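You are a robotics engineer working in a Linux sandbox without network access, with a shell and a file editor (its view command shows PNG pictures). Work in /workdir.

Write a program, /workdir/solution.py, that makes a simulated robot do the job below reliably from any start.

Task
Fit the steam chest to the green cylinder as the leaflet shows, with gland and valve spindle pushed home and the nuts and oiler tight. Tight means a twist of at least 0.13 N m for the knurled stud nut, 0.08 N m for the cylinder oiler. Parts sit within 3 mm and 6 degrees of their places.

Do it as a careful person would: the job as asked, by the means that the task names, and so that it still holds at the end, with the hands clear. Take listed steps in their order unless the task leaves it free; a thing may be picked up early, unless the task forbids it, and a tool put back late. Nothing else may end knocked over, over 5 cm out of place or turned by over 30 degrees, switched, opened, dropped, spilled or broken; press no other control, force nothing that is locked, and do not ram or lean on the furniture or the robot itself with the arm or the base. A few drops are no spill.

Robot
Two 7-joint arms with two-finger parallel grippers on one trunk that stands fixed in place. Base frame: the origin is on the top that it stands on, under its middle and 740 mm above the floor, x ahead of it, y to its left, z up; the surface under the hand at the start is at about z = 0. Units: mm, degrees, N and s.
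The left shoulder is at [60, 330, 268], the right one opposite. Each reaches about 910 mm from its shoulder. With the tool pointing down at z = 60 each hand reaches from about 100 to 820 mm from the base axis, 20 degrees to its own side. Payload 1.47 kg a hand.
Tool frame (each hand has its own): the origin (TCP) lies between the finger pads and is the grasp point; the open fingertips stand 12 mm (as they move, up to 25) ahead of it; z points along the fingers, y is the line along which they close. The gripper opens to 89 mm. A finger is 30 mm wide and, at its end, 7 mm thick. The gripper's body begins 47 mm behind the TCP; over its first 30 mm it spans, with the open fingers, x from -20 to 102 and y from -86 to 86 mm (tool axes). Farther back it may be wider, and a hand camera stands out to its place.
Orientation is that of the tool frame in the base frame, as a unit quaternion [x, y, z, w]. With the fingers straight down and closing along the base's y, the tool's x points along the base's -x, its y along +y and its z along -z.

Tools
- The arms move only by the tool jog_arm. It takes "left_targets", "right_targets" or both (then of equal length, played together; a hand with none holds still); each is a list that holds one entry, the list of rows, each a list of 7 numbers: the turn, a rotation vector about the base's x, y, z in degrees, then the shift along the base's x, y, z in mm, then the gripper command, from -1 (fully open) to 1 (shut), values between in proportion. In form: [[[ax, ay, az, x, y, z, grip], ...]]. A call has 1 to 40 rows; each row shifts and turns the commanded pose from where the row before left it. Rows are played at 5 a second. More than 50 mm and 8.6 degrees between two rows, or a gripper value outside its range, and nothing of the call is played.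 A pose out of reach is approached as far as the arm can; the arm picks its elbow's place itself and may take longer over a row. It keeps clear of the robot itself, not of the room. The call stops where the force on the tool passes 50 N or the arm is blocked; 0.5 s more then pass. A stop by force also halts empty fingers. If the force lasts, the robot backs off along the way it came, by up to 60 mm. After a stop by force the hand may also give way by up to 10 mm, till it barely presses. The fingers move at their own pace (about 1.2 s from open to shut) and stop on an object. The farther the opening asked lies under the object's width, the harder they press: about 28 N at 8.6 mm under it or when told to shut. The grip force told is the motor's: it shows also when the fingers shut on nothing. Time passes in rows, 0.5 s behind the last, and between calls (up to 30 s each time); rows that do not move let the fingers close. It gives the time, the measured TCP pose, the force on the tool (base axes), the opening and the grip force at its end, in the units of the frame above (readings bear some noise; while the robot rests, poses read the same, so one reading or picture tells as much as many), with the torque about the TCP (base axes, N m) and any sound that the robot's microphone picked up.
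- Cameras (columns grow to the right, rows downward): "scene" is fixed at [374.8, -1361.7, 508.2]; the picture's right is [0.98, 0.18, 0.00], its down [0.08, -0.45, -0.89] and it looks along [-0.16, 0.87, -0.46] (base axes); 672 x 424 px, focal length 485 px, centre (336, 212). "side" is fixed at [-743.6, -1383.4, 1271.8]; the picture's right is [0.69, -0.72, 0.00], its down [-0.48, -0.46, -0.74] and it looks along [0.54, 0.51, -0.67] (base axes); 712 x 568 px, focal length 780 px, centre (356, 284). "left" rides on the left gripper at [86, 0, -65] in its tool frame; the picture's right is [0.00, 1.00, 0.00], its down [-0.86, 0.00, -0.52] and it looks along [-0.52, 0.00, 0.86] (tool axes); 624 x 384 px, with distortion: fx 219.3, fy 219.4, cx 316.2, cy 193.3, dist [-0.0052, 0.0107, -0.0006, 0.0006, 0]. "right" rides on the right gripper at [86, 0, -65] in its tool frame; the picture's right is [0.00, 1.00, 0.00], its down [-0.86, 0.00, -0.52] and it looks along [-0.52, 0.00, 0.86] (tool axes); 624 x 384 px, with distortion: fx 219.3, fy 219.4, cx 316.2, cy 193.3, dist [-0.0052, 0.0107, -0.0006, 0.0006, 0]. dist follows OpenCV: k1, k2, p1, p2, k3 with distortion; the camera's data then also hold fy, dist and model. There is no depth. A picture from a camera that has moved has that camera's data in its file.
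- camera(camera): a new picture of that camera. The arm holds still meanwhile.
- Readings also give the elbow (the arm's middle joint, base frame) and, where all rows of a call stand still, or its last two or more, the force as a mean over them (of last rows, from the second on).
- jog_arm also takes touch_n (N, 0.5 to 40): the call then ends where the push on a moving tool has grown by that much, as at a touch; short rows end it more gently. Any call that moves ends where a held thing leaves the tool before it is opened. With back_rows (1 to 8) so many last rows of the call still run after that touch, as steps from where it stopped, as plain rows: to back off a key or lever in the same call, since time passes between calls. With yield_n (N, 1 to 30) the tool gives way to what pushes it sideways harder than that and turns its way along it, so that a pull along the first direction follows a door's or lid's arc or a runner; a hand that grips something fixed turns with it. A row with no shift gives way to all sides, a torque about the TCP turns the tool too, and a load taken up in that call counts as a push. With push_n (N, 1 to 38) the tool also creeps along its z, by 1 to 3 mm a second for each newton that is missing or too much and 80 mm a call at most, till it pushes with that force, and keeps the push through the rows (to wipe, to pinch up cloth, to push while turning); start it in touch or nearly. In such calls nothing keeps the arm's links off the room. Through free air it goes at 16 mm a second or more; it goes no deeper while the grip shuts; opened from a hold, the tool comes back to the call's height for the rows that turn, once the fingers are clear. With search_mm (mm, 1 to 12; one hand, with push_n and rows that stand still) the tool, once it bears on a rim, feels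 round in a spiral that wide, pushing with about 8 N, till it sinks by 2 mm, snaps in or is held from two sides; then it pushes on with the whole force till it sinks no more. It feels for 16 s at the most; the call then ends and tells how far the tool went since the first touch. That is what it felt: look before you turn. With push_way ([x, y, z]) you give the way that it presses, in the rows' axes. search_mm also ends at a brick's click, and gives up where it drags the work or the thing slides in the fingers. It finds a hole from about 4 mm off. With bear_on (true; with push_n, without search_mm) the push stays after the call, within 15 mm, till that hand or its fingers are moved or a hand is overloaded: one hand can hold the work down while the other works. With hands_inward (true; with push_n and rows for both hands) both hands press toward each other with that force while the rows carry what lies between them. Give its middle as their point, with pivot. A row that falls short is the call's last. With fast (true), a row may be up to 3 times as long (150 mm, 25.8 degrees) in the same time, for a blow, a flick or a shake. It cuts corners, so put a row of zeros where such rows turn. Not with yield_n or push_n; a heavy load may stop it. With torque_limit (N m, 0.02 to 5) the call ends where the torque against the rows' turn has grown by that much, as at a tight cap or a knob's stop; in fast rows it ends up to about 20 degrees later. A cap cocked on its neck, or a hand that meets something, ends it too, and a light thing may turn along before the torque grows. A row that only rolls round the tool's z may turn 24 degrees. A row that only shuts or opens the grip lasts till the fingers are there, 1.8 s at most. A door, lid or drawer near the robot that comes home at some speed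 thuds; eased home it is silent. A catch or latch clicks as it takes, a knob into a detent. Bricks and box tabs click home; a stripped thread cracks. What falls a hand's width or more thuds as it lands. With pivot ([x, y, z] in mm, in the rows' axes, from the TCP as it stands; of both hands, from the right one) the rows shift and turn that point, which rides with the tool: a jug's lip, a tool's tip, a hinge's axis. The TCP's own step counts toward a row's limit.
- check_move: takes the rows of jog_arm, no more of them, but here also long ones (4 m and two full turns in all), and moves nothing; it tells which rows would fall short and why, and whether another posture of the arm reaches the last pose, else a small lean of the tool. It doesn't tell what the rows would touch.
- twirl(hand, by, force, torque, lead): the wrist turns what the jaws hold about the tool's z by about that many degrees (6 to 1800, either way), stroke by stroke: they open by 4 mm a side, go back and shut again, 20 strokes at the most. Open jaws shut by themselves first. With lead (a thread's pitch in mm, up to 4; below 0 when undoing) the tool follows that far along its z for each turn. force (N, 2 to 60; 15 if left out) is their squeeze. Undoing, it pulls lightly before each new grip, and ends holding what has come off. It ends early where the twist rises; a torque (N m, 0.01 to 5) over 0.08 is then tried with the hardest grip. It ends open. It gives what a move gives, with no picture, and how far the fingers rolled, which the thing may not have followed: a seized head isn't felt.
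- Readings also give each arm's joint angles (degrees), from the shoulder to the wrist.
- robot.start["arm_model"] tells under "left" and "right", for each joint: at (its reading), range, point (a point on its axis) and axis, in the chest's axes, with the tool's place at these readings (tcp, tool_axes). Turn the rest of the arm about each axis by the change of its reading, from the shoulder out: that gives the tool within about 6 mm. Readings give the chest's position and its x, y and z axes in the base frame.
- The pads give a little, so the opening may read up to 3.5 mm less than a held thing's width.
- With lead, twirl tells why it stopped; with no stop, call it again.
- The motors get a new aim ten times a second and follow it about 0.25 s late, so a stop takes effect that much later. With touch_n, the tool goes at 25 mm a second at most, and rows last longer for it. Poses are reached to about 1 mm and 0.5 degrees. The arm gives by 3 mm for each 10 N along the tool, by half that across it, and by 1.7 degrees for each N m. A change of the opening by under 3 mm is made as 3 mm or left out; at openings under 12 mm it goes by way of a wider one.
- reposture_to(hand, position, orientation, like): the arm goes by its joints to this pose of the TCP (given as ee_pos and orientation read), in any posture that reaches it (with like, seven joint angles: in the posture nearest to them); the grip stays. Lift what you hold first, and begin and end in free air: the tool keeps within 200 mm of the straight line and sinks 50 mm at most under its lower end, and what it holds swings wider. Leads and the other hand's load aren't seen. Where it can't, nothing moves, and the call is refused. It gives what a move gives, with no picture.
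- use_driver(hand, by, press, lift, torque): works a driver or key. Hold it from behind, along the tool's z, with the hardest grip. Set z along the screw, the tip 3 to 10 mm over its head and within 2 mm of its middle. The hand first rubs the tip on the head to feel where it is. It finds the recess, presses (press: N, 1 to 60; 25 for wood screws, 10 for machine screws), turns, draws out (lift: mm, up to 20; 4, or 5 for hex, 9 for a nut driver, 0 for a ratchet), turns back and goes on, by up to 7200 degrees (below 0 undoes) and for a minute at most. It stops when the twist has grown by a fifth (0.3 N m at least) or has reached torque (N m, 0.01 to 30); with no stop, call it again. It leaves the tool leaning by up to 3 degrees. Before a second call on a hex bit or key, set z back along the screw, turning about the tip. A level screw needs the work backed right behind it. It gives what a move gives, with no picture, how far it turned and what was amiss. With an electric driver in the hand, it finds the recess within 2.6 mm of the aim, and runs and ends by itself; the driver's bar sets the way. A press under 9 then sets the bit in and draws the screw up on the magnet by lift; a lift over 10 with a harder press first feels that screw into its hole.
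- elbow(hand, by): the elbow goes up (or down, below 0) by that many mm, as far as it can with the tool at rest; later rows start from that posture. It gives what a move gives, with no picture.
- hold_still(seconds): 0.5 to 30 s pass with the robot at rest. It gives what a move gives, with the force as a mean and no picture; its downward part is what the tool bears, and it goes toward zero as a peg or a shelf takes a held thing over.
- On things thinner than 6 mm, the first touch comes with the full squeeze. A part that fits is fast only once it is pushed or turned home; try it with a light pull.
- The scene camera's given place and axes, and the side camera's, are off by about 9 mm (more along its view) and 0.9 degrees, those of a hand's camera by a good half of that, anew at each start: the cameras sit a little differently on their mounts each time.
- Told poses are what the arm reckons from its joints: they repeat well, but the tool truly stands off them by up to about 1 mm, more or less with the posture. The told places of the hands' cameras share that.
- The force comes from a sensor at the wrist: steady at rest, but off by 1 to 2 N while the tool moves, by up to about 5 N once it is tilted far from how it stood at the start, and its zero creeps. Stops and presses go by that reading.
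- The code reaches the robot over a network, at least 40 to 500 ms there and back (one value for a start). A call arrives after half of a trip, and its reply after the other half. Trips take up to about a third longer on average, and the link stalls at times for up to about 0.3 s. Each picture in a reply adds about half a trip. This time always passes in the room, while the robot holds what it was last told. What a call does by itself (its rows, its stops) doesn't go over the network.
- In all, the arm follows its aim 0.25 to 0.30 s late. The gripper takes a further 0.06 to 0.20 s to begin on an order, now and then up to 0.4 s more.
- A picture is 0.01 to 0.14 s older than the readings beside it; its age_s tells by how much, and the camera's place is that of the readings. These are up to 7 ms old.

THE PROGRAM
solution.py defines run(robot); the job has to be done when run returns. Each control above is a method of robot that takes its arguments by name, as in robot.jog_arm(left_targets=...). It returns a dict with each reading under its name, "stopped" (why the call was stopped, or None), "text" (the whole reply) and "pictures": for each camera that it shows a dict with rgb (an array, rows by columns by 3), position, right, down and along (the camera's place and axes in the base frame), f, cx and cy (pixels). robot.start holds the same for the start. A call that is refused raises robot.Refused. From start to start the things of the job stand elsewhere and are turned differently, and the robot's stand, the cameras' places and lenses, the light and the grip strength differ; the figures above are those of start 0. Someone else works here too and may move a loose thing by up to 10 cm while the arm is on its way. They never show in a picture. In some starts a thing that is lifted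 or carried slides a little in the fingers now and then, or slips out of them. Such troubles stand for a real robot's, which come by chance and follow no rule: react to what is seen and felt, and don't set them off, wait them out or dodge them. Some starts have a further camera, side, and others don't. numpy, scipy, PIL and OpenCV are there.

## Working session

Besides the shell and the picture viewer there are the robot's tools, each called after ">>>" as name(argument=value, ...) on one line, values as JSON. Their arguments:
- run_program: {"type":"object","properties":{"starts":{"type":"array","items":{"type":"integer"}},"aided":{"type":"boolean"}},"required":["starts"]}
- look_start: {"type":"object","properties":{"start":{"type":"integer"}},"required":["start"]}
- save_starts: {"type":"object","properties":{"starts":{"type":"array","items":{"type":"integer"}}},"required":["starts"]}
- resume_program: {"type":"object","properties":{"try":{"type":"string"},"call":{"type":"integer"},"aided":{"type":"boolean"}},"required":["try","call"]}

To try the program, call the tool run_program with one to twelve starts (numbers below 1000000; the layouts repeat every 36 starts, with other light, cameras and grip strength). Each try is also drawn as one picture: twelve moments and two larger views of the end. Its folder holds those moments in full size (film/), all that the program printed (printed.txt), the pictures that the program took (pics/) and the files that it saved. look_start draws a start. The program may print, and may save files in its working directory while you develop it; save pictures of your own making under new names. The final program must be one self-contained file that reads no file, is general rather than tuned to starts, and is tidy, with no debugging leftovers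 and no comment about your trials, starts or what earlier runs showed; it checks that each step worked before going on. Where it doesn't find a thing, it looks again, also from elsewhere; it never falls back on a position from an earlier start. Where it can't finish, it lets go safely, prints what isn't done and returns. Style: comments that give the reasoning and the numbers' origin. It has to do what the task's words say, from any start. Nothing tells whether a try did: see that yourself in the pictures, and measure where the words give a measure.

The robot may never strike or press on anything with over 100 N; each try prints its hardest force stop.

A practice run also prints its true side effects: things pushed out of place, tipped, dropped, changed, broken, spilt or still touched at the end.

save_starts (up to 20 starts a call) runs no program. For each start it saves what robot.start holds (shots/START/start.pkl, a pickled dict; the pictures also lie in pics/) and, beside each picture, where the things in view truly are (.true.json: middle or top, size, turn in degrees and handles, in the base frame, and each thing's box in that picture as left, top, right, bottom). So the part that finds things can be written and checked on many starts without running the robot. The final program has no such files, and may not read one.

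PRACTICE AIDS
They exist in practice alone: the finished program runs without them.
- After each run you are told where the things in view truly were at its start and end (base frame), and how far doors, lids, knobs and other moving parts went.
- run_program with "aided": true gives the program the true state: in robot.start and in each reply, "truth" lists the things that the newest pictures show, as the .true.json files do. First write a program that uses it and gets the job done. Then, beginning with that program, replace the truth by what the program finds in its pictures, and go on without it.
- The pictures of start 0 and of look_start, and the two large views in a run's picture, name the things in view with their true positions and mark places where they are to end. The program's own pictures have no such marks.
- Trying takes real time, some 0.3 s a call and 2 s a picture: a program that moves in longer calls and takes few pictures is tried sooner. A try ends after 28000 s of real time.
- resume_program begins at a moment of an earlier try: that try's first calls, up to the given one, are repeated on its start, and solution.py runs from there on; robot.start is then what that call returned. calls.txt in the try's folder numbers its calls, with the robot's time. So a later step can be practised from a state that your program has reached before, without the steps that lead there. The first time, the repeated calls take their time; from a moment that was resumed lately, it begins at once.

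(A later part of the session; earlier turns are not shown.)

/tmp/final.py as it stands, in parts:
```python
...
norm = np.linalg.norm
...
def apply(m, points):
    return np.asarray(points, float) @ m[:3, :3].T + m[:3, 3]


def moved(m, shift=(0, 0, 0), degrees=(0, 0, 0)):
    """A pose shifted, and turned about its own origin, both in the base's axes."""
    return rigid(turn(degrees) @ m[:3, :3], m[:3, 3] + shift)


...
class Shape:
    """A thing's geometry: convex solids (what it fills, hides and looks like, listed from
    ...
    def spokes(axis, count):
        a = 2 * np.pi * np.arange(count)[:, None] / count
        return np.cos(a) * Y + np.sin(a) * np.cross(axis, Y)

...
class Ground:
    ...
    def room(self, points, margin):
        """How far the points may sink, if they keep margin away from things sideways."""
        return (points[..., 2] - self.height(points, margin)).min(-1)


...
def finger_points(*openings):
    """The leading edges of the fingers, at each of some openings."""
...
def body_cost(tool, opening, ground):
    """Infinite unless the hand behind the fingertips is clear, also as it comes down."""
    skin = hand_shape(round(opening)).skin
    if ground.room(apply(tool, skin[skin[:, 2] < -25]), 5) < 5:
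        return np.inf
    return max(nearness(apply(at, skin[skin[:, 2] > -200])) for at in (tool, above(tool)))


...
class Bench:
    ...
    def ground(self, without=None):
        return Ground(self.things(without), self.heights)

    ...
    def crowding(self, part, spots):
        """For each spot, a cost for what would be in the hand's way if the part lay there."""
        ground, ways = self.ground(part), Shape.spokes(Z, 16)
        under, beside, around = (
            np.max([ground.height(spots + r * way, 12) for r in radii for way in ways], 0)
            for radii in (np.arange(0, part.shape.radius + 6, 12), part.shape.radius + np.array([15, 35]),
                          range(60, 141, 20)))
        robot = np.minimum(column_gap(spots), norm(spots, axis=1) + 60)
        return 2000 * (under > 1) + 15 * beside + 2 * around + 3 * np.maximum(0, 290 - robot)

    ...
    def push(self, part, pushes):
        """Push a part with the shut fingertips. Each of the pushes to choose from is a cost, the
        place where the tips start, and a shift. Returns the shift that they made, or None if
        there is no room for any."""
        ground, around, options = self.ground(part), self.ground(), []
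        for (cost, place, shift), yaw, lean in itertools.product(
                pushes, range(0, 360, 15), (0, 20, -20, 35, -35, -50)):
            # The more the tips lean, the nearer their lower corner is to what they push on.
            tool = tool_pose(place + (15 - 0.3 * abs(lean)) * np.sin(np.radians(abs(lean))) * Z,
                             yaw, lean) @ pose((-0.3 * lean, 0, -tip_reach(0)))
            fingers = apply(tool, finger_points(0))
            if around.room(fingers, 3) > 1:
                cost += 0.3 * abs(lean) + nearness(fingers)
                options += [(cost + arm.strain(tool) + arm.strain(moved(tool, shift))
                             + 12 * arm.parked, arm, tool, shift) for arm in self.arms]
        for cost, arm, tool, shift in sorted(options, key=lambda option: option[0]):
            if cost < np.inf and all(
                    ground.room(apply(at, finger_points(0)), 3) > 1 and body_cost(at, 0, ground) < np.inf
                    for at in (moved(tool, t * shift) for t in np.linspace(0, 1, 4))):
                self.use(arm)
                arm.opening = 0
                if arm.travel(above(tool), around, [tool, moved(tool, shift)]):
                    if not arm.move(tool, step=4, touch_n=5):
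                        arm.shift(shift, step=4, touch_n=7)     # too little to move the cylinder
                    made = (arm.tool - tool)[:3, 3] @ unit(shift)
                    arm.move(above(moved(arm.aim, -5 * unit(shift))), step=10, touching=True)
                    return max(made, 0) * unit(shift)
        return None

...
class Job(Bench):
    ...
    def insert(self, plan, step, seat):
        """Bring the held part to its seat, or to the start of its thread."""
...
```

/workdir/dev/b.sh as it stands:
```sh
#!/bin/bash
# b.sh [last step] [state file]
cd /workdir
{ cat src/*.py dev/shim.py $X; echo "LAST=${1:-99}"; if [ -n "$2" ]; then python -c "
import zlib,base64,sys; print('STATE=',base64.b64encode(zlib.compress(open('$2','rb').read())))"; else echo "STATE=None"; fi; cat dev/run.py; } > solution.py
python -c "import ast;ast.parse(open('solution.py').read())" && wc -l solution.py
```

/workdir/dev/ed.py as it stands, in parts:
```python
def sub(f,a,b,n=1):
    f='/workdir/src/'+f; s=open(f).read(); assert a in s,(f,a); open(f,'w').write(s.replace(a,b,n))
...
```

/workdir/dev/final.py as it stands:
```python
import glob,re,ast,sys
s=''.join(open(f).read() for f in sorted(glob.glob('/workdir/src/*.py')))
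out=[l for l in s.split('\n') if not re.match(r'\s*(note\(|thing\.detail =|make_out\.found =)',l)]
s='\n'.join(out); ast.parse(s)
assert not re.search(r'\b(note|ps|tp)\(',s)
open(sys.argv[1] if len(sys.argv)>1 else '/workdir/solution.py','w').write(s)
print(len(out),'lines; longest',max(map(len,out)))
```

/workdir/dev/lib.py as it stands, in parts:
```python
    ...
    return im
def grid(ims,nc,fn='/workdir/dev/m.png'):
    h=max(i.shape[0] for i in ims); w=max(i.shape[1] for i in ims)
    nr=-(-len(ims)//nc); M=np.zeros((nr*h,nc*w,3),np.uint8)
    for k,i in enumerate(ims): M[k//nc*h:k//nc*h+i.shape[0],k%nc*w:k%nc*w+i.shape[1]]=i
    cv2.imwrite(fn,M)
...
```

```bash
cd /workdir && cat src/e_plan.py; sed -n 278,308p src/f_job.py
```

```text
# ------------------------------------------------------------------------------------------
# Choosing a grip
# ------------------------------------------------------------------------------------------
def patch(xs=(0,), ys=(0,), zs=(0,)):
    return np.array(list(itertools.product(xs, ys, zs)), float)


# A hold is a closing direction and a width, and the points where the pads may bear (all in the
# part's frame). The pad has to reach some way beyond such a point for it to count, and may stand
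# up to slide mm off their middle. It has to bear along the least length. The less handy holds
# have a cost.
Hold = collections.namedtuple("Hold", "across width points reach slide cost least",
                              defaults=(24, 0, 5))

# A gasket that lies flat leaves no room below its edges, and level fingertips ride over them.
# Leaning fingers catch it with their lowest corners, which are set down beside its middle.
PINCH = Hold(Y, 58, patch(), 0, cost=60)
HOLDS = {
    "gasket": [Hold(Y, 58, patch(xs=range(-42, 43, 2)), 2.5), PINCH,
               *(Hold(Y, 14, patch(xs=range(-28, 29, 2), ys=[y]), 2.5, 8, 25) for y in (-22, 22))],
    "valve": [Hold(Y, 28, patch(xs=range(-14, 15, 2), zs=range(7, 22, 2)), 1),
              Hold(X, 30, patch(ys=range(-13, 14, 2), zs=range(7, 22, 2)), 1, cost=15)],
    # The chest and the cover may swing between the pads if these are 20 mm off their middle.
    "chest": [Hold(Y, 58, patch(range(-42, 43, 3), zs=range(9, 26, 3)), 1, 8),
              *(Hold(Y, 14, patch(range(-27, 28, 3), [y], range(9, 26, 3)), 1, 8, 25)
                for y in (-22, 22)),
              *(Hold(Z, 26, patch(range(-30, 31, 3), y + np.arange(-6, 7, 3), [13]), 1, 8, 25)
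                for y in (-22, 22))],
    "gland": [*(Hold(across, width, patch(xs=range(1, 14)), 4)      # across corners or flats
                for across, width in zip(Shape.spokes(X, 12), (23, 20) * 3)),
              *(Hold(across, 11.6, patch(xs=range(-10, 0)), 2, cost=40)
                for across in Shape.spokes(X, 12)[:6]),
              Hold(X, 25.4, patch([0.7], range(-3, 4), range(-3, 4)), 2, cost=25)],
    "spindle": [hold for across in Shape.spokes(X, 18)[:9] for hold in (
        Hold(across, 15, patch(xs=range(1, 24)), 4),
        Hold(across, 6, patch(xs=range(-66, -18, 2)), 3, cost=60))],
    "cover": [Hold(Y, 58, patch(xs=range(-42, 43, 2), zs=(3, 4.5, 6)), 1, slide, cost)
              for slide, cost in ((12, 0), (24, 60))],
    # Friction still holds a nut if the pads end just short of its middle, as beside a column.
    "nut": [Hold(across, 17.6, patch(zs=range(3, 12)), reach, cost=cost, least=3.5)
            for across in Shape.spokes(Z, 36)[:18] for reach, cost in ((1, 0), (-1.5, 70))],
    "oiler": [*(Hold(across, 25.6, patch(zs=range(17, 31)), 3) for across in Shape.spokes(Z, 24)[:12]),
              Hold(Z, 38, patch(range(-3, 4), range(-3, 4), [19]), 2, cost=25)],
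}
LEANS = (0, 10, -10, 20, -20, 25, 30, -30, 36, -43, -55)

# The grip is the tool's pose in the part's frame. The part has to be let go lift above its
# goal if the fingers would otherwise touch down first.
Plan = collections.namedtuple("Plan", "arm hold grip opening goal lift")


def above(tool, distance=55):
    """A pose to come down from, sliding along the pads. From 55 mm, the camera sees the part
    ahead of the fingers. Close to the robot itself, the hand comes the way that it points."""
    across, place = tool[:3, 1], tool[:3, 3]
    close = norm(place[:2]) < 120 or column_gap(place) < 140
    return moved(tool, distance * (-tool[:3, 2] if close else unit(Z - across[2] * across)))


@functools.lru_cache(maxsize=None)
def finger_points(*openings):
    """The leading edges of the fingers, at each of some openings."""
    rim = [(x, y, 0) for x in (-15, -7.5, 0, 7.5, 15) for y in (0, 7)]
    rim += [(x, 14, -8) for x in (-12, 0, 12)]
    rim += [(x, y, z) for x in (-15, 15) for y in (0, 7) for z in (-6, -12, -20, -30)]
    return np.array([(x, side * (opening / 2 + y), tip_reach(opening) + z)
                     for opening in openings for side in (-1, 1) for x, y, z in rim])


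def pad_places(shape, hold, frame, centred):
    """Ways to shift the tool from a frame so that the pads bear well, and what each costs."""
    if hold is PINCH:
        return np.array([(15 * np.sign(frame[2, 0]), 0, -tip_reach(hold.width))]), np.zeros(1)
    points, slide = apply(inv(frame), hold.points)[:, ::2], 0 if centred else hold.slide
    slides, depths = (a.ravel() for a in np.meshgrid(np.arange(-slide, slide + 1, 2.0),
                                                    np.arange(-8, 18, 1.0)))
    bears = (np.abs(points[:, 0] - slides[:, None]) <= 15 - hold.reach / 2) \
        & (points[:, 1] <= depths[:, None] - hold.reach + 0.01)
    share = bears / np.maximum(bears.sum(1, keepdims=True), 1)
    middle = share @ points
    # What keeps a part from swinging between the pads is the length along which they bear.
    length = np.sqrt(12 * np.maximum((share @ points ** 2 - middle ** 2).sum(1), 1e-6))
    # The farther they reach past it, the more surely they have it.
    spare = depths - points[:, 1].min()
    cost = (150 / length + 12 * (1 - bears.sum(1) / max(bears.sum(1).max(), 1)) + 0.1 * depths
            + 0.3 * np.abs(middle[:, 0] - slides) + 0.5 * np.abs(middle[:, 0])
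            + np.maximum(0, 14 - spare))
    # They must not close on a wider portion of the part.
    x, y, z = apply(inv(frame), shape.corners).T
    wider = np.abs(np.abs(y) - hold.width / 2 - 5) < 3.5
    fouled = (np.abs(x[wider] - slides[:, None]) < 17) & (z[wider] < depths[:, None] + 1.5)
    good = (length > hold.least) & ~fouled.any(1)
    return np.c_[slides, 0 * slides, depths - tip_reach(hold.width)][good], cost[good]


def ways_to_take(thing, hold, frame, ground, screwed):
    """Where the pads can go so that the hand is clear of what is around a part: rows of a cost,
    an opening and a shift from the frame."""
    shifts, grip_cost = pad_places(thing.shape, hold, frame, screwed)
    start, rows = thing.pose @ frame, [np.zeros((0, 5))]
    for gap, extra in [(4, 0)] if hold is PINCH else [(7, 0), (4, 10)]:
        widths = hold.width + gap * np.arange(3)
        fingers = apply(start, finger_points(*widths) + shifts[:, None])
        cost = grip_cost + extra + nearness(fingers)
        clear = (ground.room(fingers, 0.5 * gap) >= (-0.8 if hold is PINCH else 1.5)) & (cost < np.inf)
        # The rest of the hand only needs a rough check: one for every 6 mm along the pads.
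        for band in np.unique(shifts[clear, 0] // 6):
            these = clear & (shifts[:, 0] // 6 == band)
            body = body_cost(start @ pose(shifts[these][cost[these].argmin()]), widths[2], ground)
            if body < np.inf:
                rows.append(np.c_[cost + body, np.full(len(cost), widths[2]), shifts][these])
    return np.vstack(rows)


def body_cost(tool, opening, ground):
    """Infinite unless the hand behind the fingertips is clear, also as it comes down."""
    skin = hand_shape(round(opening)).skin
    if ground.room(apply(tool, skin[skin[:, 2] < -25]), 5) < 5:
        return np.inf
    return max(nearness(apply(at, skin[skin[:, 2] > -200])) for at in (tool, above(tool)))


def complete_plan(arm, thing, hold, frame, goal, ways, ground):
    """Of the ways to take a part, the best one that is also clear at the goal, with its cost."""
    order = np.argsort(ways[:, 0])
    ways = ways[np.r_[order[:120], order[120::7]]]
    points = finger_points(hold.width, hold.width + 8) + ways[:, None, 2:]
    lift = np.maximum((-0.8 if hold is PINCH else 1.5)
                      - ground.room(apply(goal @ frame, points), 2.5), 0)
    if thing.kind == "gasket":
        # It is gripped past its underside, so it has to fall the last bit along the studs.
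        limit, cost = 12, 25 * ((lift > 0) & (goal[2, 3] + lift > SHOULDER - 1.5))
    elif thing.kind == "nut":
        # It is too small to be tipped over and set down before a corner of the fingers lands.
        limit, cost = 14 * (goal[2, 3] < 50), 3 * lift
    else:
        limit, cost = 4 * (goal[2, 3] < 50), 20 * lift
    cost = np.where(lift > limit + 0.01, np.inf, ways[:, 0] + cost)
    best = cost.argmin()
    grip, opening = frame @ pose(ways[best, 2:]), ways[best, 1]
    if cost[best] == np.inf or body_cost(goal @ grip, opening, ground) == np.inf:
        return np.inf, None
    return cost[best], Plan(arm, hold, grip, opening, goal, lift[best])


def plans(arms, thing, goals, ground, screwed=False):
    """Ways to take a part and bring it to one of the goals, each a pose with a cost, without
    letting go in between; the best first. One to be screwed on is gripped along its axis."""
    queue, goal_poses = [], np.array([goal for goal, _ in goals])
    for hold, side, lean in itertools.product(HOLDS[thing.kind], (-1, 1), LEANS):
        across = side * thing.pose[:3, :3] @ hold.across
        roll = 90 - angle_between(across, Z)
        start = pose(apply(thing.pose, hold.points.mean(0)), heading(across) - 90, roll=roll) \
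            @ tool_pose(ORIGIN, 0, lean)
        frame = inv(thing.pose) @ start
        if abs(roll) > 45 or screwed and frame[2, 2] > -0.999 \
                or hold is PINCH and not 14 < angle_between(frame[:3, 2], -Z) < 33:
            continue
        # Checking for room takes time, so it is put off until a plan's turn has come.
        ways = functools.cache(functools.partial(ways_to_take, thing, hold, frame, ground, screwed))
        # Leaning back from the spindle's head, the camera can see its tip.
        blind = thing.kind == "spindle" and (frame[0, 2] > -0.3 or frame[0, 0] < 0)
        ends = goal_poses @ frame
        upright = np.flatnonzero((np.abs(ends[:, 2, 1]) < 0.1) & (ends[:, 2, 2] < -0.5))
        for arm in arms:
            effort = 12 if arm.parked else min(10, 0.2 * norm(difference(arm.aim, start)[1]))
            effort += arm.strain(start) + 0.3 * abs(lean) + 0.5 * abs(roll) + 35 * blind + hold.cost
            effort += 150 * sum(other is arm and norm(difference(at, start)[1]) < 8
                                for other, at in thing.failed_grips)
            for i in upright if effort < np.inf else ():
                (goal, extra), end = goals[i], ends[i]
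                cost = effort + extra + arm.strain(end) + 0.3 * angle_between(end[:3, 2], -Z)
                queue.append((cost, len(queue), None, (arm, thing, hold, frame, goal), ways))
    heapq.heapify(queue)
    while queue and queue[0][0] < np.inf:
        cost, number, plan, draft, ways = heapq.heappop(queue)
        if plan:
            yield plan
        elif len(ways()):
            extra, plan = complete_plan(*draft, ways(), ground)
            heapq.heappush(queue, (cost + extra, number, plan, None, None))
                self.look_for(chest)
            if self.bore_known:
                return
        raise Setback("neither end of the chest could be seen")

    # ---- handling ------------------------------------------------------------------------
    def pick_up(self, part, goals, screwed=False, most_looks=4):
        """Close the fingers on a part so that it can be brought to one of the goals. Returns
        the plan, or None if no arm has such a grip."""
        out_of_reach, seen_by, seen_from = [], None, None
        for looks in itertools.count():
            if part.kind == "chest" and not self.bore_known:
                self.find_bore(part)
            for plan in plans(self.arms, part, goals, self.ground(part), screwed):
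                arm, tool = plan.arm, part.pose @ plan.grip
                if not any(other is arm and norm(difference(at, tool)[1]) < 8
                           for other, at in out_of_reach):
                    self.use(arm)
                    arm.opening = plan.opening
                    if arm.travel(above(tool), self.ground(), [tool, above(tool, 32)]):
                        break
                    out_of_reach.append((arm, tool))
            else:
                return None
            # The arm's errors change with its posture, so the last look is from about here. If
            # the part won't show from here, the looks from other sides have to do.
            if looks == most_looks or \
                    arm is seen_by and norm(np.r_[difference(seen_from, arm.aim)]) < 35:
                self.grasp(plan, part)
                return plan
            seen_from = arm.aim
```

```bash
cd /workdir && sed -n '2031p;2094p;2153p' solution.py; cat dev/ed.py
```

```text
                    arm.in_hand = moved(arm.in_hand, -shift * Y) if max(norm(shift), norm(degrees)) > 2.5 \
            for radii in (np.arange(0, part.shape.radius + 6, 12), part.shape.radius + np.array([15, 35]),
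                    ground.room(apply(at, finger_points(0)), 3) > 1 and body_cost(at, 0, ground) < np.inf
def sub(f,a,b,n=1):
    f='/workdir/src/'+f; s=open(f).read(); assert a in s,(f,a); open(f,'w').write(s.replace(a,b,n))
def between(f,a,b,new):
    f='/workdir/src/'+f; s=open(f).read(); i=s.index(a); j=s.index(b,i) if b else len(s); open(f,'w').write(s[:i]+new+s[j:])
A,B,C,D,E,F,G='a_shapes.py b_edges.py c_find.py d_motion.py e_plan.py f_job.py g_steps.py'.split()
```

```bash
cd /workdir && cat > /tmp/e3.py <<'EOF'
import sys; sys.path.insert(0,'/workdir/dev')
from ed import *
sub(F,'''                    arm.in_hand = moved(arm.in_hand, -shift * Y) if max(norm(shift), norm(degrees)) > 2.5 \\
                        else moved(held, shift * (0.5, 0, 0.5))
''','''                    slid = max(norm(shift), norm(degrees)) > 2.5
                    arm.in_hand = moved(arm.in_hand, -shift * Y) if slid \\
                        else moved(held, shift * (0.5, 0, 0.5))
''')
sub(F,'''        ground, ways = self.ground(part), Shape.spokes(Z, 16)
''','''        ground, ways, radius = self.ground(part), Shape.spokes(Z, 16), part.shape.radius
''')
sub(F,'''            for radii in (np.arange(0, part.shape.radius + 6, 12), part.shape.radius + np.array([15, 35]),
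                          range(60, 141, 20)))
''','''            for radii in (np.arange(0, radius + 6, 12), (radius + 15, radius + 35), range(60, 141, 20)))
''')
sub(F,'''            if cost < np.inf and all(
                    ground.room(apply(at, finger_points(0)), 3) > 1 and body_cost(at, 0, ground) < np.inf
                    for at in (moved(tool, t * shift) for t in np.linspace(0, 1, 4))):
''','''            path = (moved(tool, t * shift) for t in np.linspace(0, 1, 4))
            if cost < np.inf and all(ground.room(apply(at, finger_points(0)), 3) > 1
                                     and body_cost(at, 0, ground) < np.inf for at in path):
''')
EOF
python /tmp/e3.py && sed -i '/^Job.TRIES=5/d' dev/run.py && python dev/final.py /tmp/final.py && dev/b.sh && rm -rf /tmp/src_071 && cp -r src /tmp/src_071
```

```text
2643 lines; longest 104
2744 solution.py
```

>>> run_program(starts=[1247,1248,1249,1250,1251,1252,1253,1254,1255,1256,1257,1258], aided=true)

```text
start 1247: the program ran to its end; ended at 2494 s after 832 calls; force stops 0; side effects: none; picture: runs/071_start1247/film.png
truly, at the start (base frame, mm): copper gasket middle [306.0, 271.0, 21.0], turned -94.0 degrees; steam chest middle [194.0, 149.0, 13.0], turned -157.0 degrees; slide valve middle [137.0, 410.0, 11.0], turned 36.0 degrees; brass gland middle [198.0, 61.0, 10.0], turned -43.0 degrees; valve spindle middle [356.0, -166.0, 25.0], turned -98.0 degrees; copper gasket middle [402.0, 264.0, 21.0], turned -94.0 degrees; chest cover middle [361.0, 143.0, 13.0], turned 97.0 degrees; cylinder oiler middle [385.0, 18.0, 12.0], turned -107.0 degrees; knurled stud nut middle [100.0, -105.0, 6.0], turned -109.0 degrees; knurled stud nut middle [299.0, -274.0, 6.0],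 turned 83.0 degrees; knurled stud nut middle [505.0, -263.0, 6.0], turned 26.0 degrees; knurled stud nut middle [107.0, -252.0, 6.0], turned 48.0 degrees; green cylinder middle [296.0, -4.0, 65.0], turned -90.0 degrees; spindle rest middle [355.0, -169.0, 14.0], turned -98.0 degrees; gasket rack middle [354.0, 267.0, 10.0], turned -94.0 degrees; leaflet middle [559.0, 117.0, 133.0], turned -91.0 degrees
truly, at the end (base frame, mm): copper gasket middle [296.0, 15.0, 79.0], turned 90.0 degrees; steam chest middle [296.0, 16.0, 93.0], turned -90.0 degrees; slide valve middle [295.0, 15.0, 89.0], turned -91.0 degrees; brass gland middle [295.0, -33.0, 92.0], turned -90.0 degrees; valve spindle middle [295.0, -6.0, 92.0], turned -90.0 degrees; copper gasket middle [296.0, 15.0, 107.0], turned 90.0 degrees; chest cover middle [295.0, 15.0, 121.0], turned 90.0 degrees; cylinder oiler middle [295.0, 15.0, 145.0], turned 118.0 degrees; knurled stud nut middle [317.0, -25.0, 122.0], turned 170.0 degrees; knurled stud nut middle [274.0, 55.0, 122.0], turned -17.0 degrees; knurled stud nut middle [317.0, 55.0, 122.0], turned -35.0 degrees; knurled stud nut middle [274.0, -25.0, 122.0], turned -33.0 degrees; idler gear middle [131.0, -640.0, 19.0], turned -73.0 degrees; steel spoke middle [256.0, 603.0, 22.0], turned -1.0 degrees; spoke rack middle [256.0, 603.0, 10.0], turned -90.0 degrees; steel spoke middle [256.0, 564.0, 22.0], turned 0.0 degrees
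Setback with the slide valve: the valve is not in its place.
Setback with the slide valve: the valve is not in its place.
Setback with the slide valve: the valve slipped out of the fingers.
solution.py:2220: UserWarning: Gimbal lock detected. Setting third angle to zero since it is not possible to uniquely determine all angles.
  self.look_for(part)
Setback with the slide valve: the valve is jammed.
Setback with the slide valve: the valve is not in its place.
Setback with the cover: the cover slipped out of the fingers.
Setback with the cover: the cover is not where it was.
Setback with the oiler: the oiler is jammed.
The steam chest is fitted.
2494 s; real 3119 cpu 209

start 1248: the program ran to its end; ended at 1898 s after 575 calls; force stops 0; side effects: none; picture: runs/071_start1248/film.png
truly, at the start (base frame, mm): copper gasket middle [257.0, -138.0, 21.0], turned -88.0 degrees; steam chest middle [277.0, -263.0, 13.0], turned -46.0 degrees; slide valve middle [333.0, -44.0, 11.0], turned 90.0 degrees; brass gland middle [211.0, -604.0, 10.0], turned -92.0 degrees; valve spindle middle [302.0, -621.0, 25.0], turned -53.0 degrees; copper gasket middle [353.0, -134.0, 21.0], turned -88.0 degrees; chest cover middle [419.0, -338.0, 13.0], turned -54.0 degrees; cylinder oiler middle [361.0, -890.0, 12.0], turned 141.0 degrees; knurled stud nut middle [437.0, -422.0, 6.0], turned 50.0 degrees; knurled stud nut middle [157.0, -678.0, 6.0], turned -35.0 degrees; knurled stud nut middle [138.0, -610.0, 6.0], turned 162.0 degrees; knurled stud nut middle [164.0, -430.0, 6.0], turned 129.0 degrees; domed hub cap middle [381.0, 55.0, 12.0], turned -90.0 degrees; flanged axle bush middle [356.0, 130.0, 26.0], turned -90.0 degrees; knurled hub nut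 middle [441.0, 115.0, 6.0], turned -90.0 degrees; peg board middle [356.0, 130.0, 10.0], turned -90.0 degrees
truly, at the end (base frame, mm): copper gasket middle [296.0, -434.0, 79.0], turned 90.0 degrees; steam chest middle [296.0, -434.0, 93.0], turned -90.0 degrees; slide valve middle [296.0, -432.0, 89.0], turned -90.0 degrees; brass gland middle [297.0, -483.0, 92.0], turned -90.0 degrees; valve spindle middle [297.0, -456.0, 92.0], turned -90.0 degrees; copper gasket middle [296.0, -433.0, 107.0], turned 90.0 degrees; chest cover middle [296.0, -434.0, 121.0], turned -90.0 degrees; cylinder oiler middle [296.0, -434.0, 145.0], turned 83.0 degrees; knurled stud nut middle [275.0, -394.0, 122.0], turned 68.0 degrees; knurled stud nut middle [318.0, -394.0, 122.0], turned -118.0 degrees; knurled stud nut middle [275.0, -474.0, 122.0], turned 44.0 degrees; knurled stud nut middle [318.0, -474.0, 122.0], turned 34.0 degrees; spindle rest middle [305.0, -623.0, 14.0], turned -54.0 degrees; green cylinder middle [296.0, -453.0, 65.0], turned -90.0 degrees
Setback with the cover: the cover slipped out of the fingers.
Setback with nut 2: the nut slipped out of the fingers.
The steam chest is fitted.
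1898 s; real 2673 cpu 108

start 1249: the program ran to its end; ended at 1890 s after 576 calls; force stops 0; side effects: none; picture: runs/071_start1249/film.png
truly, at the start (base frame, mm): copper gasket middle [245.0, 53.0, 21.0], turned -93.0 degrees; steam chest middle [130.0, -97.0, 13.0], turned 154.0 degrees; slide valve middle [199.0, -222.0, 11.0], turned -55.0 degrees; brass gland middle [142.0, -583.0, 10.0], turned 18.0 degrees; valve spindle middle [287.0, -567.0, 25.0], turned -87.0 degrees; copper gasket middle [341.0, 48.0, 21.0], turned -93.0 degrees; chest cover middle [329.0, -158.0, 13.0], turned -5.0 degrees; cylinder oiler middle [196.0, -447.0, 12.0], turned 145.0 degrees; knurled stud nut middle [188.0, -301.0, 6.0], turned 62.0 degrees; knurled stud nut middle [340.0, -529.0, 6.0], turned 120.0 degrees; knurled stud nut middle [440.0, -398.0, 6.0], turned -100.0 degrees; knurled stud nut middle [382.0, -667.0, 6.0], turned 164.0 degrees; gasket rack middle [293.0, 51.0, 10.0], turned -93.0 degrees; domed hub cap middle [381.0, 205.0, 12.0], turned -90.0 degrees; double gear middle [6.0, -935.0, 19.0], turned -56.0 degrees; idler gear middle [131.0, -940.0, 19.0], turned -73.0 degrees
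truly, at the end (base frame, mm): copper gasket middle [295.0, -285.0, 107.0], turned 90.0 degrees; steam chest middle [296.0, -285.0, 93.0], turned -90.0 degrees; slide valve middle [295.0, -284.0, 89.0], turned -90.0 degrees; brass gland middle [295.0, -334.0, 92.0], turned -90.0 degrees; valve spindle middle [295.0, -307.0, 92.0], turned -90.0 degrees; copper gasket middle [295.0, -285.0, 79.0], turned 90.0 degrees; chest cover middle [295.0, -285.0, 121.0], turned 90.0 degrees; cylinder oiler middle [295.0, -285.0, 145.0], turned 92.0 degrees; knurled stud nut middle [317.0, -325.0, 122.0], turned 0.0 degrees; knurled stud nut middle [274.0, -325.0, 122.0], turned 31.0 degrees; knurled stud nut middle [274.0, -245.0, 122.0], turned -113.0 degrees; knurled stud nut middle [317.0, -245.0, 122.0], turned 114.0 degrees; spindle rest middle [286.0, -570.0, 14.0], turned -87.0 degrees; double gear middle [6.0, -935.0, 19.0], turned -56.0 degrees; steel spoke middle [256.0, 381.0, 22.0], turned 1.0 degrees
Setback with the chest: the chest slipped out of the fingers.
The steam chest is fitted.
1890 s; real 2564 cpu 102

start 1250: the program ran to its end; ended at 1694 s after 471 calls; force stops 0; side effects: none; picture: runs/071_start1250/film.png
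truly, at the start (base frame, mm): copper gasket middle [251.0, 312.0, 21.0], turned -125.0 degrees; steam chest middle [132.0, 464.0, 13.0], turned -93.0 degrees; slide valve middle [361.0, -93.0, 11.0], turned 133.0 degrees; brass gland middle [491.0, -192.0, 10.0], turned 92.0 degrees; valve spindle middle [271.0, -156.0, 25.0], turned -83.0 degrees; copper gasket middle [329.0, 257.0, 21.0], turned -125.0 degrees; chest cover middle [426.0, 99.0, 13.0], turned -126.0 degrees; cylinder oiler middle [334.0, -179.0, 12.0], turned -169.0 degrees; knurled stud nut middle [454.0, -1.0, 6.0], turned -26.0 degrees; knurled stud nut middle [216.0, 119.0, 6.0], turned 28.0 degrees; knurled stud nut middle [204.0, -150.0, 6.0], turned -136.0 degrees; knurled stud nut middle [215.0, 43.0, 6.0], turned -15.0 degrees; gasket rack middle [290.0, 285.0, 10.0], turned -125.0 degrees; green cylinder middle [296.0, 96.0, 65.0], turned -90.0 degrees; spindle rest middle [270.0, -159.0, 14.0], turned -83.0 degrees; leaflet middle [607.0, 79.0, 133.0], turned -89.0 degrees
truly, at the end (base frame, mm): copper gasket middle [295.0, 116.0, 107.0], turned 90.0 degrees; steam chest middle [295.0, 116.0, 93.0], turned -90.0 degrees; slide valve middle [295.0, 114.0, 89.0], turned -90.0 degrees; brass gland middle [296.0, 67.0, 92.0], turned -89.0 degrees; valve spindle middle [296.0, 94.0, 92.0], turned -89.0 degrees; copper gasket middle [295.0, 116.0, 79.0], turned 90.0 degrees; chest cover middle [295.0, 115.0, 121.0], turned 90.0 degrees; cylinder oiler middle [295.0, 115.0, 145.0], turned 86.0 degrees; knurled stud nut middle [274.0, 75.0, 122.0], turned -121.0 degrees; knurled stud nut middle [317.0, 76.0, 122.0], turned 23.0 degrees; knurled stud nut middle [317.0, 156.0, 122.0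], turned 125.0 degrees; knurled stud nut middle [274.0, 155.0, 122.0], turned -155.0 degrees; steel spoke middle [256.0, 703.0, 22.0], turned -1.0 degrees; steel spoke middle [256.0, 664.0, 22.0], turned 0.0 degrees; steel spoke middle [256.0, 742.0, 22.0], turned 0.0 degrees; steel spoke middle [256.0, 625.0, 22.0], turned 1.0 degrees
The steam chest is fitted.
1694 s; real 2212 cpu 100

start 1251: the program ran to its end; ended at 2077 s after 588 calls; force stops 0; side effects: none; picture: runs/071_start1251/film.png
truly, at the start (base frame, mm): copper gasket middle [216.0, 122.0, 21.0], turned -85.0 degrees; steam chest middle [176.0, -27.0, 13.0], turned 44.0 degrees; slide valve middle [373.0, -61.0, 11.0], turned 21.0 degrees; brass gland middle [116.0, -210.0, 10.0], turned 21.0 degrees; valve spindle middle [148.0, -447.0, 25.0], turned -101.0 degrees; copper gasket middle [312.0, 130.0, 21.0], turned -85.0 degrees; chest cover middle [486.0, 143.0, 13.0], turned 22.0 degrees; cylinder oiler middle [300.0, -376.0, 12.0], turned 85.0 degrees; knurled stud nut middle [231.0, -335.0, 6.0], turned -53.0 degrees; knurled stud nut middle [205.0, -237.0, 6.0], turned -129.0 degrees; knurled stud nut middle [167.0, -161.0, 6.0], turned 10.0 degrees; knurled stud nut middle [488.0, -491.0, 6.0], turned -56.0 degrees; leaflet middle [608.0, -175.0, 133.0], turned -89.0 degrees; gasket rack middle [264.0, 126.0, 10.0], turned -85.0 degrees; green cylinder middle [296.0, -204.0, 65.0], turned -90.0 degrees; domed hub cap middle [381.0, 305.0, 12.0], turned -90.0 degrees
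truly, at the end (base frame, mm): copper gasket middle [294.0, -186.0, 107.0], turned 90.0 degrees; steam chest middle [295.0, -184.0, 93.0], turned -90.0 degrees; slide valve middle [295.0, -186.0, 89.0], turned -90.0 degrees; brass gland middle [295.0, -234.0, 92.0], turned -90.0 degrees; valve spindle middle [295.0, -207.0, 92.0], turned -90.0 degrees; copper gasket middle [295.0, -185.0, 79.0], turned 90.0 degrees; chest cover middle [295.0, -184.0, 121.0], turned -90.0 degrees; cylinder oiler middle [295.0, -184.0, 145.0], turned 117.0 degrees; knurled stud nut middle [273.0, -225.0, 122.0], turned -107.0 degrees; knurled stud nut middle [316.0, -225.0, 122.0], turned 58.0 degrees; knurled stud nut middle [273.0, -145.0, 122.0], turned 150.0 degrees; knurled stud nut middle [316.0, -145.0, 122.0], turned -150.0 degrees; idler gear middle [131.0, -840.0, 19.0], turned -73.0 degrees; double gear middle [6.0, -835.0, 19.0], turned -56.0 degrees; steel spoke middle [256.0, 481.0, 22.0], turned 1.0 degrees; spindle rest middle [147.0, -450.0, 14.0], turned -101.0 degrees
Setback with nut 2: the nut slipped out of the fingers.
The steam chest is fitted.
2077 s; real 2733 cpu 252

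start 1252: the program ran to its end; ended at 2658 s after 636 calls; force stops 0; side effects: none; picture: runs/071_start1252/film.png
truly, at the start (base frame, mm): copper gasket middle [111.0, 190.0, 21.0], turned -82.0 degrees; steam chest middle [140.0, 15.0, 13.0], turned 132.0 degrees; slide valve middle [411.0, -39.0, 11.0], turned 122.0 degrees; brass gland middle [68.0, -146.0, 10.0], turned 98.0 degrees; valve spindle middle [227.0, -372.0, 25.0], turned -90.0 degrees; copper gasket middle [206.0, 203.0, 21.0], turned -82.0 degrees; chest cover middle [520.0, 177.0, 13.0], turned -10.0 degrees; cylinder oiler middle [281.0, -387.0, 12.0], turned 178.0 degrees; knurled stud nut middle [286.0, -233.0, 6.0], turned 113.0 degrees; knurled stud nut middle [229.0, -246.0, 6.0], turned 66.0 degrees; knurled stud nut middle [152.0, -218.0, 6.0], turned 158.0 degrees; knurled stud nut middle [172.0, -151.0, 6.0], turned 130.0 degrees; leaflet middle [567.0, -129.0, 133.0], turned -87.0 degrees; green cylinder middle [296.0, -104.0, 65.0], turned -90.0 degrees; gasket rack middle [158.0, 197.0, 10.0], turned -82.0 degrees; spindle rest middle [226.0, -375.0, 14.0], turned -90.0 degrees
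truly, at the end (base frame, mm): copper gasket middle [295.0, -86.0, 107.0], turned -90.0 degrees; steam chest middle [296.0, -85.0, 93.0], turned -90.0 degrees; slide valve middle [296.0, -85.0, 89.0], turned 90.0 degrees; brass gland middle [296.0, -134.0, 92.0], turned -91.0 degrees; valve spindle middle [296.0, -107.0, 92.0], turned -91.0 degrees; copper gasket middle [296.0, -85.0, 79.0], turned 90.0 degrees; chest cover middle [296.0, -85.0, 121.0], turned -90.0 degrees; cylinder oiler middle [296.0, -85.0, 145.0], turned 100.0 degrees; knurled stud nut middle [317.0, -126.0, 122.0], turned 18.0 degrees; knurled stud nut middle [274.0, -125.0, 122.0], turned 47.0 degrees; knurled stud nut middle [317.0, -46.0, 122.0], turned 61.0 degrees; knurled stud nut middle [274.0, -45.0, 122.0], turned 122.0 degrees; idler gear middle [131.0, -740.0, 19.0], turned -73.0 degrees; steel spoke middle [256.0, 581.0, 22.0], turned 1.0 degrees; steel spoke middle [256.0, 542.0, 22.0], turned 0.0 degrees; double gear middle [6.0, -735.0, 19.0], turned -56.0 degrees
Setback with the second gasket: the gasket is not in its place.
The steam chest is fitted.
2658 s; real 3873 cpu 93

start 1253: the program ran to its end; ended at 1840 s after 480 calls; force stops 0; side effects: none; picture: runs/071_start1253/film.png
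truly, at the start (base frame, mm): copper gasket middle [207.0, 301.0, 21.0], turned -64.0 degrees; steam chest middle [157.0, 161.0, 13.0], turned 134.0 degrees; slide valve middle [415.0, -85.0, 11.0], turned -3.0 degrees; brass gland middle [145.0, 48.0, 10.0], turned -127.0 degrees; valve spindle middle [310.0, -196.0, 25.0], turned -109.0 degrees; copper gasket middle [293.0, 343.0, 21.0], turned -64.0 degrees; chest cover middle [311.0, 133.0, 13.0], turned -177.0 degrees; cylinder oiler middle [236.0, -139.0, 12.0], turned -62.0 degrees; knurled stud nut middle [517.0, -256.0, 6.0], turned -98.0 degrees; knurled stud nut middle [422.0, -164.0, 6.0], turned 32.0 degrees; knurled stud nut middle [329.0, -310.0, 6.0], turned -62.0 degrees; knurled stud nut middle [37.0, -190.0, 6.0], turned -147.0 degrees; green cylinder middle [296.0, -4.0, 65.0], turned -90.0 degrees; domed hub cap middle [381.0, 505.0, 12.0], turned -90.0 degrees; spindle rest middle [308.0, -198.0, 14.0], turned -109.0 degrees; gasket rack middle [250.0, 322.0, 10.0], turned -64.0 degrees
truly, at the end (base frame, mm): copper gasket middle [295.0, 14.0, 79.0], turned 90.0 degrees; steam chest middle [296.0, 15.0, 93.0], turned -90.0 degrees; slide valve middle [295.0, 15.0, 89.0], turned 90.0 degrees; brass gland middle [296.0, -34.0, 92.0], turned -90.0 degrees; valve spindle middle [295.0, -7.0, 92.0], turned -90.0 degrees; copper gasket middle [296.0, 15.0, 107.0], turned 90.0 degrees; chest cover middle [296.0, 15.0, 121.0], turned -90.0 degrees; cylinder oiler middle [296.0, 15.0, 145.0], turned 113.0 degrees; knurled stud nut middle [317.0, 55.0, 122.0], turned -151.0 degrees; knurled stud nut middle [317.0, -25.0, 122.0], turned -56.0 degrees; knurled stud nut middle [274.0, 54.0,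 122.0], turned -142.0 degrees; knurled stud nut middle [274.0, -26.0, 122.0], turned 128.0 degrees; idler gear middle [131.0, -640.0, 19.0], turned -73.0 degrees; steel spoke middle [256.0, 681.0, 22.0], turned 1.0 degrees; steel spoke middle [256.0, 642.0, 22.0], turned 0.0 degrees; steel spoke middle [256.0, 603.0, 22.0], turned -1.0 degrees
The steam chest is fitted.
1840 s; real 2539 cpu 87

start 1254: the program ran to its end; ended at 2093 s after 649 calls; force stops 0; side effects: none; picture: runs/071_start1254/film.png
truly, at the start (base frame, mm): copper gasket middle [164.0, 11.0, 21.0], turned -122.0 degrees; steam chest middle [215.0, -183.0, 13.0], turned 33.0 degrees; slide valve middle [205.0, -273.0, 11.0], turned -54.0 degrees; brass gland middle [429.0, -373.0, 10.0], turned 42.0 degrees; valve spindle middle [104.0, -579.0, 25.0], turned -114.0 degrees; copper gasket middle [245.0, -40.0, 21.0], turned -122.0 degrees; chest cover middle [392.0, -279.0, 13.0], turned 89.0 degrees; cylinder oiler middle [288.0, -651.0, 12.0], turned 53.0 degrees; knurled stud nut middle [338.0, -600.0, 6.0], turned 108.0 degrees; knurled stud nut middle [212.0, -700.0, 6.0], turned -19.0 degrees; knurled stud nut middle [234.0, -617.0, 6.0], turned 100.0 degrees; knurled stud nut middle [206.0, -432.0, 6.0], turned 168.0 degrees; spindle rest middle [102.0, -581.0, 14.0], turned -114.0 degrees; domed hub cap middle [381.0, 155.0, 12.0], turned -90.0 degrees; knurled hub nut middle [441.0, 215.0, 6.0], turned -90.0 degrees; flanged axle bush middle [356.0, 230.0, 26.0], turned -90.0 degrees
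truly, at the end (base frame, mm): copper gasket middle [296.0, -333.0, 107.0], turned 90.0 degrees; steam chest middle [296.0, -333.0, 93.0], turned -90.0 degrees; slide valve middle [296.0, -334.0, 89.0], turned 90.0 degrees; brass gland middle [297.0, -382.0, 92.0], turned -90.0 degrees; valve spindle middle [297.0, -355.0, 92.0], turned -90.0 degrees; copper gasket middle [296.0, -333.0, 79.0], turned -90.0 degrees; chest cover middle [296.0, -333.0, 121.0], turned -90.0 degrees; cylinder oiler middle [296.0, -333.0, 145.0], turned -48.0 degrees; knurled stud nut middle [274.0, -294.0, 122.0], turned 140.0 degrees; knurled stud nut middle [317.0, -294.0, 122.0], turned 147.0 degrees; knurled stud nut middle [274.0, -374.0, 122.0], turned 9.0 degrees; knurled stud nut middle [317.0, -374.0, 122.0], turned -123.0 degrees; spindle rest middle [102.0, -581.0, 14.0], turned -114.0 degrees; idler gear middle [131.0, -990.0, 19.0], turned -73.0 degrees; double gear middle [6.0, -985.0, 19.0], turned -56.0 degrees
Setback with the slide valve: stopped in row 3 (right hand): the held thing left the tool; the commanded pose is now the measured one.
Setback with the gland: the fingers did not get hold of the gland.
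Setback with the cover: the cover slipped out of the fingers.
The steam chest is fitted.
2093 s; real 2830 cpu 137

start 1255: the program ran to its end; ended at 2281 s after 557 calls; force stops 0; side effects: none; picture: runs/071_start1255/film.png
truly, at the start (base frame, mm): copper gasket middle [248.0, 164.0, 21.0], turned -111.0 degrees; steam chest middle [130.0, -15.0, 13.0], turned 23.0 degrees; slide valve middle [341.0, -25.0, 11.0], turned 68.0 degrees; brass gland middle [447.0, -230.0, 10.0], turned -41.0 degrees; valve spindle middle [131.0, -453.0, 25.0], turned -116.0 degrees; copper gasket middle [338.0, 129.0, 21.0], turned -111.0 degrees; chest cover middle [126.0, -209.0, 13.0], turned -32.0 degrees; cylinder oiler middle [320.0, -417.0, 12.0], turned 14.0 degrees; knurled stud nut middle [421.0, -102.0, 6.0], turned -52.0 degrees; knurled stud nut middle [265.0, -453.0, 6.0], turned 94.0 degrees; knurled stud nut middle [261.0, -399.0, 6.0], turned -61.0 degrees; knurled stud nut middle [380.0, -247.0, 6.0], turned -112.0 degrees; green cylinder middle [296.0, -204.0, 65.0], turned -90.0 degrees; double gear middle [6.0, -835.0, 19.0], turned -56.0 degrees; idler gear middle [131.0, -840.0, 19.0], turned -73.0 degrees; leaflet middle [590.0, -238.0, 133.0], turned -91.0 degrees
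truly, at the end (base frame, mm): copper gasket middle [296.0, -185.0, 107.0], turned 90.0 degrees; steam chest middle [296.0, -184.0, 93.0], turned -90.0 degrees; slide valve middle [296.0, -184.0, 89.0], turned 90.0 degrees; brass gland middle [297.0, -233.0, 92.0], turned -90.0 degrees; valve spindle middle [297.0, -206.0, 92.0], turned -90.0 degrees; copper gasket middle [295.0, -185.0, 79.0], turned 90.0 degrees; chest cover middle [297.0, -184.0, 121.0], turned -90.0 degrees; cylinder oiler middle [297.0, -184.0, 145.0], turned 179.0 degrees; knurled stud nut middle [275.0, -145.0, 122.0], turned 171.0 degrees; knurled stud nut middle [318.0, -145.0, 122.0], turned 7.0 degrees; knurled stud nut middle [274.0, -225.0, 122.0], turned 49.0 degrees; knurled stud nut middle [317.0, -225.0, 122.0], turned 178.0 degrees; idler gear middle [131.0, -840.0, 19.0], turned -73.0 degrees; double gear middle [6.0, -835.0, 19.0], turned -56.0 degrees; steel spoke middle [256.0, 481.0, 22.0], turned 1.0 degrees; spindle rest middle [129.0, -456.0, 14.0], turned -116.0 degrees
Setback with the second gasket: the gasket is not in its place.
The steam chest is fitted.
2281 s; real 3488 cpu 72

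start 1256: the program ran to its end; ended at 1735 s after 510 calls; force stops 0; side effects: none; picture: runs/071_start1256/film.png
truly, at the start (base frame, mm): copper gasket middle [202.0, 330.0, 21.0], turned -75.0 degrees; steam chest middle [122.0, -19.0, 13.0], turned 93.0 degrees; slide valve middle [145.0, 198.0, 11.0], turned 44.0 degrees; brass gland middle [85.0, 101.0, 10.0], turned 98.0 degrees; valve spindle middle [111.0, -181.0, 25.0], turned -85.0 degrees; copper gasket middle [295.0, 354.0, 21.0], turned -75.0 degrees; chest cover middle [307.0, 203.0, 13.0], turned 11.0 degrees; cylinder oiler middle [331.0, -236.0, 12.0], turned -79.0 degrees; knurled stud nut middle [385.0, -113.0, 6.0], turned -129.0 degrees; knurled stud nut middle [402.0, -264.0, 6.0], turned 162.0 degrees; knurled stud nut middle [370.0, -25.0, 6.0], turned -180.0 degrees; knurled stud nut middle [506.0, -231.0, 6.0], turned -167.0 degrees; leaflet middle [561.0, 67.0, 133.0], turned -98.0 degrees; green cylinder middle [296.0, -4.0, 65.0], turned -90.0 degrees; domed hub cap middle [381.0, 505.0, 12.0], turned -90.0 degrees; gasket rack middle [249.0, 342.0, 10.0], turned -75.0 degrees
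truly, at the end (base frame, mm): copper gasket middle [300.0, 19.0, 79.0], turned 86.0 degrees; steam chest middle [301.0, 21.0, 93.0], turned -94.0 degrees; brass gland middle [298.0, -29.0, 92.0], turned -94.0 degrees; valve spindle middle [300.0, -2.0, 92.0], turned -94.0 degrees; copper gasket middle [300.0, 20.0, 107.0], turned 85.0 degrees; chest cover middle [301.0, 20.0, 121.0], turned -94.0 degrees; cylinder oiler middle [301.0, 20.0, 145.0], turned -131.0 degrees; knurled stud nut middle [282.0, 61.0, 122.0], turned 161.0 degrees; knurled stud nut middle [276.0, -18.0, 122.0], turned 127.0 degrees; knurled stud nut middle [319.0, -22.0, 122.0], turned 93.0 degrees; knurled stud nut middle [324.0, 58.0, 122.0], turned 87.0 degrees; steel spoke middle [256.0, 681.0, 22.0], turned 1.0 degrees; idler gear middle [131.0, -640.0, 19.0], turned -73.0 degrees; steel spoke middle [256.0, 642.0, 22.0], turned 0.0 degrees; steel spoke middle [256.0, 603.0, 22.0], turned -1.0 degrees; steel spoke middle [256.0, 564.0, 22.0], turned 0.0 degrees
The steam chest is fitted.
1735 s; real 2483 cpu 126

start 1257: the program ran to its end; ended at 290 s after 320 calls; force stops 0; side effects: none; picture: runs/071_start1257/film.png
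truly, at the start (base frame, mm): copper gasket middle [239.0, 314.0, 21.0], turned -79.0 degrees; steam chest middle [81.0, 131.0, 13.0], turned 127.0 degrees; slide valve middle [451.0, 191.0, 11.0], turned -150.0 degrees; brass gland middle [457.0, -23.0, 10.0], turned -30.0 degrees; valve spindle middle [260.0, -171.0, 25.0], turned -74.0 degrees; copper gasket middle [334.0, 331.0, 21.0], turned -79.0 degrees; chest cover middle [408.0, 82.0, 13.0], turned 107.0 degrees; cylinder oiler middle [122.0, -242.0, 12.0], turned -42.0 degrees; knurled stud nut middle [366.0, -122.0, 6.0], turned 61.0 degrees; knurled stud nut middle [175.0, -52.0, 6.0], turned 174.0 degrees; knurled stud nut middle [205.0, 157.0, 6.0], turned 108.0 degrees; knurled stud nut middle [200.0, 62.0, 6.0], turned 73.0 degrees; green cylinder middle [296.0, -4.0, 65.0], turned -90.0 degrees; spindle rest middle [260.0, -174.0, 14.0], turned -74.0 degrees; leaflet middle [610.0, 48.0, 133.0], turned -90.0 degrees; gasket rack middle [287.0, 323.0, 10.0], turned -79.0 degrees
truly, at the end (base frame, mm): copper gasket middle [296.0, 15.0, 79.0], turned 90.0 degrees; steam chest middle [80.0, 129.0, 13.0], turned 128.0 degrees; slide valve middle [295.0, 15.0, 89.0], turned -91.0 degrees; brass gland middle [457.0, -23.0, 10.0], turned -30.0 degrees; valve spindle middle [260.0, -171.0, 25.0], turned -74.0 degrees; copper gasket middle [334.0, 331.0, 21.0], turned -79.0 degrees; chest cover middle [408.0, 82.0, 13.0], turned 107.0 degrees; cylinder oiler middle [122.0, -242.0, 12.0], turned -42.0 degrees; knurled stud nut middle [366.0, -122.0, 6.0], turned 61.0 degrees; knurled stud nut middle [175.0, -52.0, 6.0], turned 174.0 degrees; knurled stud nut middle [205.0, 157.0, 6.0], turned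 108.0 degrees; knurled stud nut middle [200.0, 62.0, 6.0], turned 73.0 degrees; green cylinder middle [296.0, -4.0, 65.0], turned -90.0 degrees; gasket rack middle [286.0, 323.0, 10.0], turned -79.0 degrees; idler gear middle [131.0, -640.0, 19.0], turned -73.0 degrees; double gear middle [6.0, -635.0, 19.0], turned -56.0 degrees
Setback with the slide valve: the fingers did not get hold of the valve.
Setback with the chest: the left arm finds no way.
Setback with the chest: the left arm finds no way.
Setback with the chest: the left arm finds no way.
Setback with the chest: the left arm finds no way.
Setback with the chest: the left arm finds no way.
Setback with the chest: the left arm finds no way.
Setback with the chest: the left arm finds no way.
Setback with the chest: the left arm finds no way.
Setback with the chest: the left arm finds no way.
Setback with the chest: the left arm finds no way.
While clearing the hands: the left arm finds no way.
Not fitted: the chest, the gland, the valve spindle, the second gasket, the cover, nut 1, nut 2, nut 3, nut 4, the oiler.
264 s; real 348 cpu 46

start 1258: the program ran to its end; ended at 1867 s after 529 calls; force stops 0; side effects: none; picture: runs/071_start1258/film.png
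truly, at the start (base frame, mm): copper gasket middle [296.0, -5.0, 21.0], turned -88.0 degrees; steam chest middle [75.0, -511.0, 13.0], turned 152.0 degrees; slide valve middle [61.0, -113.0, 11.0], turned 99.0 degrees; brass gland middle [195.0, -490.0, 10.0], turned -79.0 degrees; valve spindle middle [232.0, -622.0, 25.0], turned -68.0 degrees; copper gasket middle [392.0, -1.0, 21.0], turned -88.0 degrees; chest cover middle [224.0, -188.0, 13.0], turned -65.0 degrees; cylinder oiler middle [176.0, -754.0, 12.0], turned -101.0 degrees; knurled stud nut middle [165.0, -404.0, 6.0], turned 159.0 degrees; knurled stud nut middle [269.0, -466.0, 6.0], turned -134.0 degrees; knurled stud nut middle [213.0, -302.0, 6.0], turned -8.0 degrees; knurled stud nut middle [421.0, -387.0, 6.0], turned 89.0 degrees; leaflet middle [564.0, -227.0, 133.0], turned -92.0 degrees; gasket rack middle [344.0, -3.0, 10.0], turned -88.0 degrees; domed hub cap middle [381.0, 155.0, 12.0], turned -90.0 degrees; spindle rest middle [232.0, -625.0, 14.0], turned -68.0 degrees
truly, at the end (base frame, mm): copper gasket middle [295.0, -334.0, 79.0], turned -90.0 degrees; steam chest middle [296.0, -334.0, 93.0], turned -90.0 degrees; slide valve middle [296.0, -334.0, 89.0], turned 90.0 degrees; brass gland middle [297.0, -383.0, 92.0], turned -89.0 degrees; valve spindle middle [296.0, -356.0, 92.0], turned -89.0 degrees; copper gasket middle [295.0, -334.0, 107.0], turned 90.0 degrees; chest cover middle [297.0, -334.0, 121.0], turned 90.0 degrees; cylinder oiler middle [297.0, -334.0, 145.0], turned 37.0 degrees; knurled stud nut middle [318.0, -294.0, 122.0], turned 65.0 degrees; knurled stud nut middle [275.0, -294.0, 122.0], turned 107.0 degrees; knurled stud nut middle [317.0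, -374.0, 122.0], turned -56.0 degrees; knurled stud nut middle [274.0, -374.0, 122.0], turned 128.0 degrees; spindle rest middle [233.0, -625.0, 14.0], turned -68.0 degrees; double gear middle [6.0, -985.0, 19.0], turned -56.0 degrees
Setback with the slide valve: stopped in row 2 (right hand): the held thing left the tool; the commanded pose is now the measured one.
Setback with nut 2: the fingers did not get hold of the nut.
The steam chest is fitted.
1867 s; real 2292 cpu 111
```

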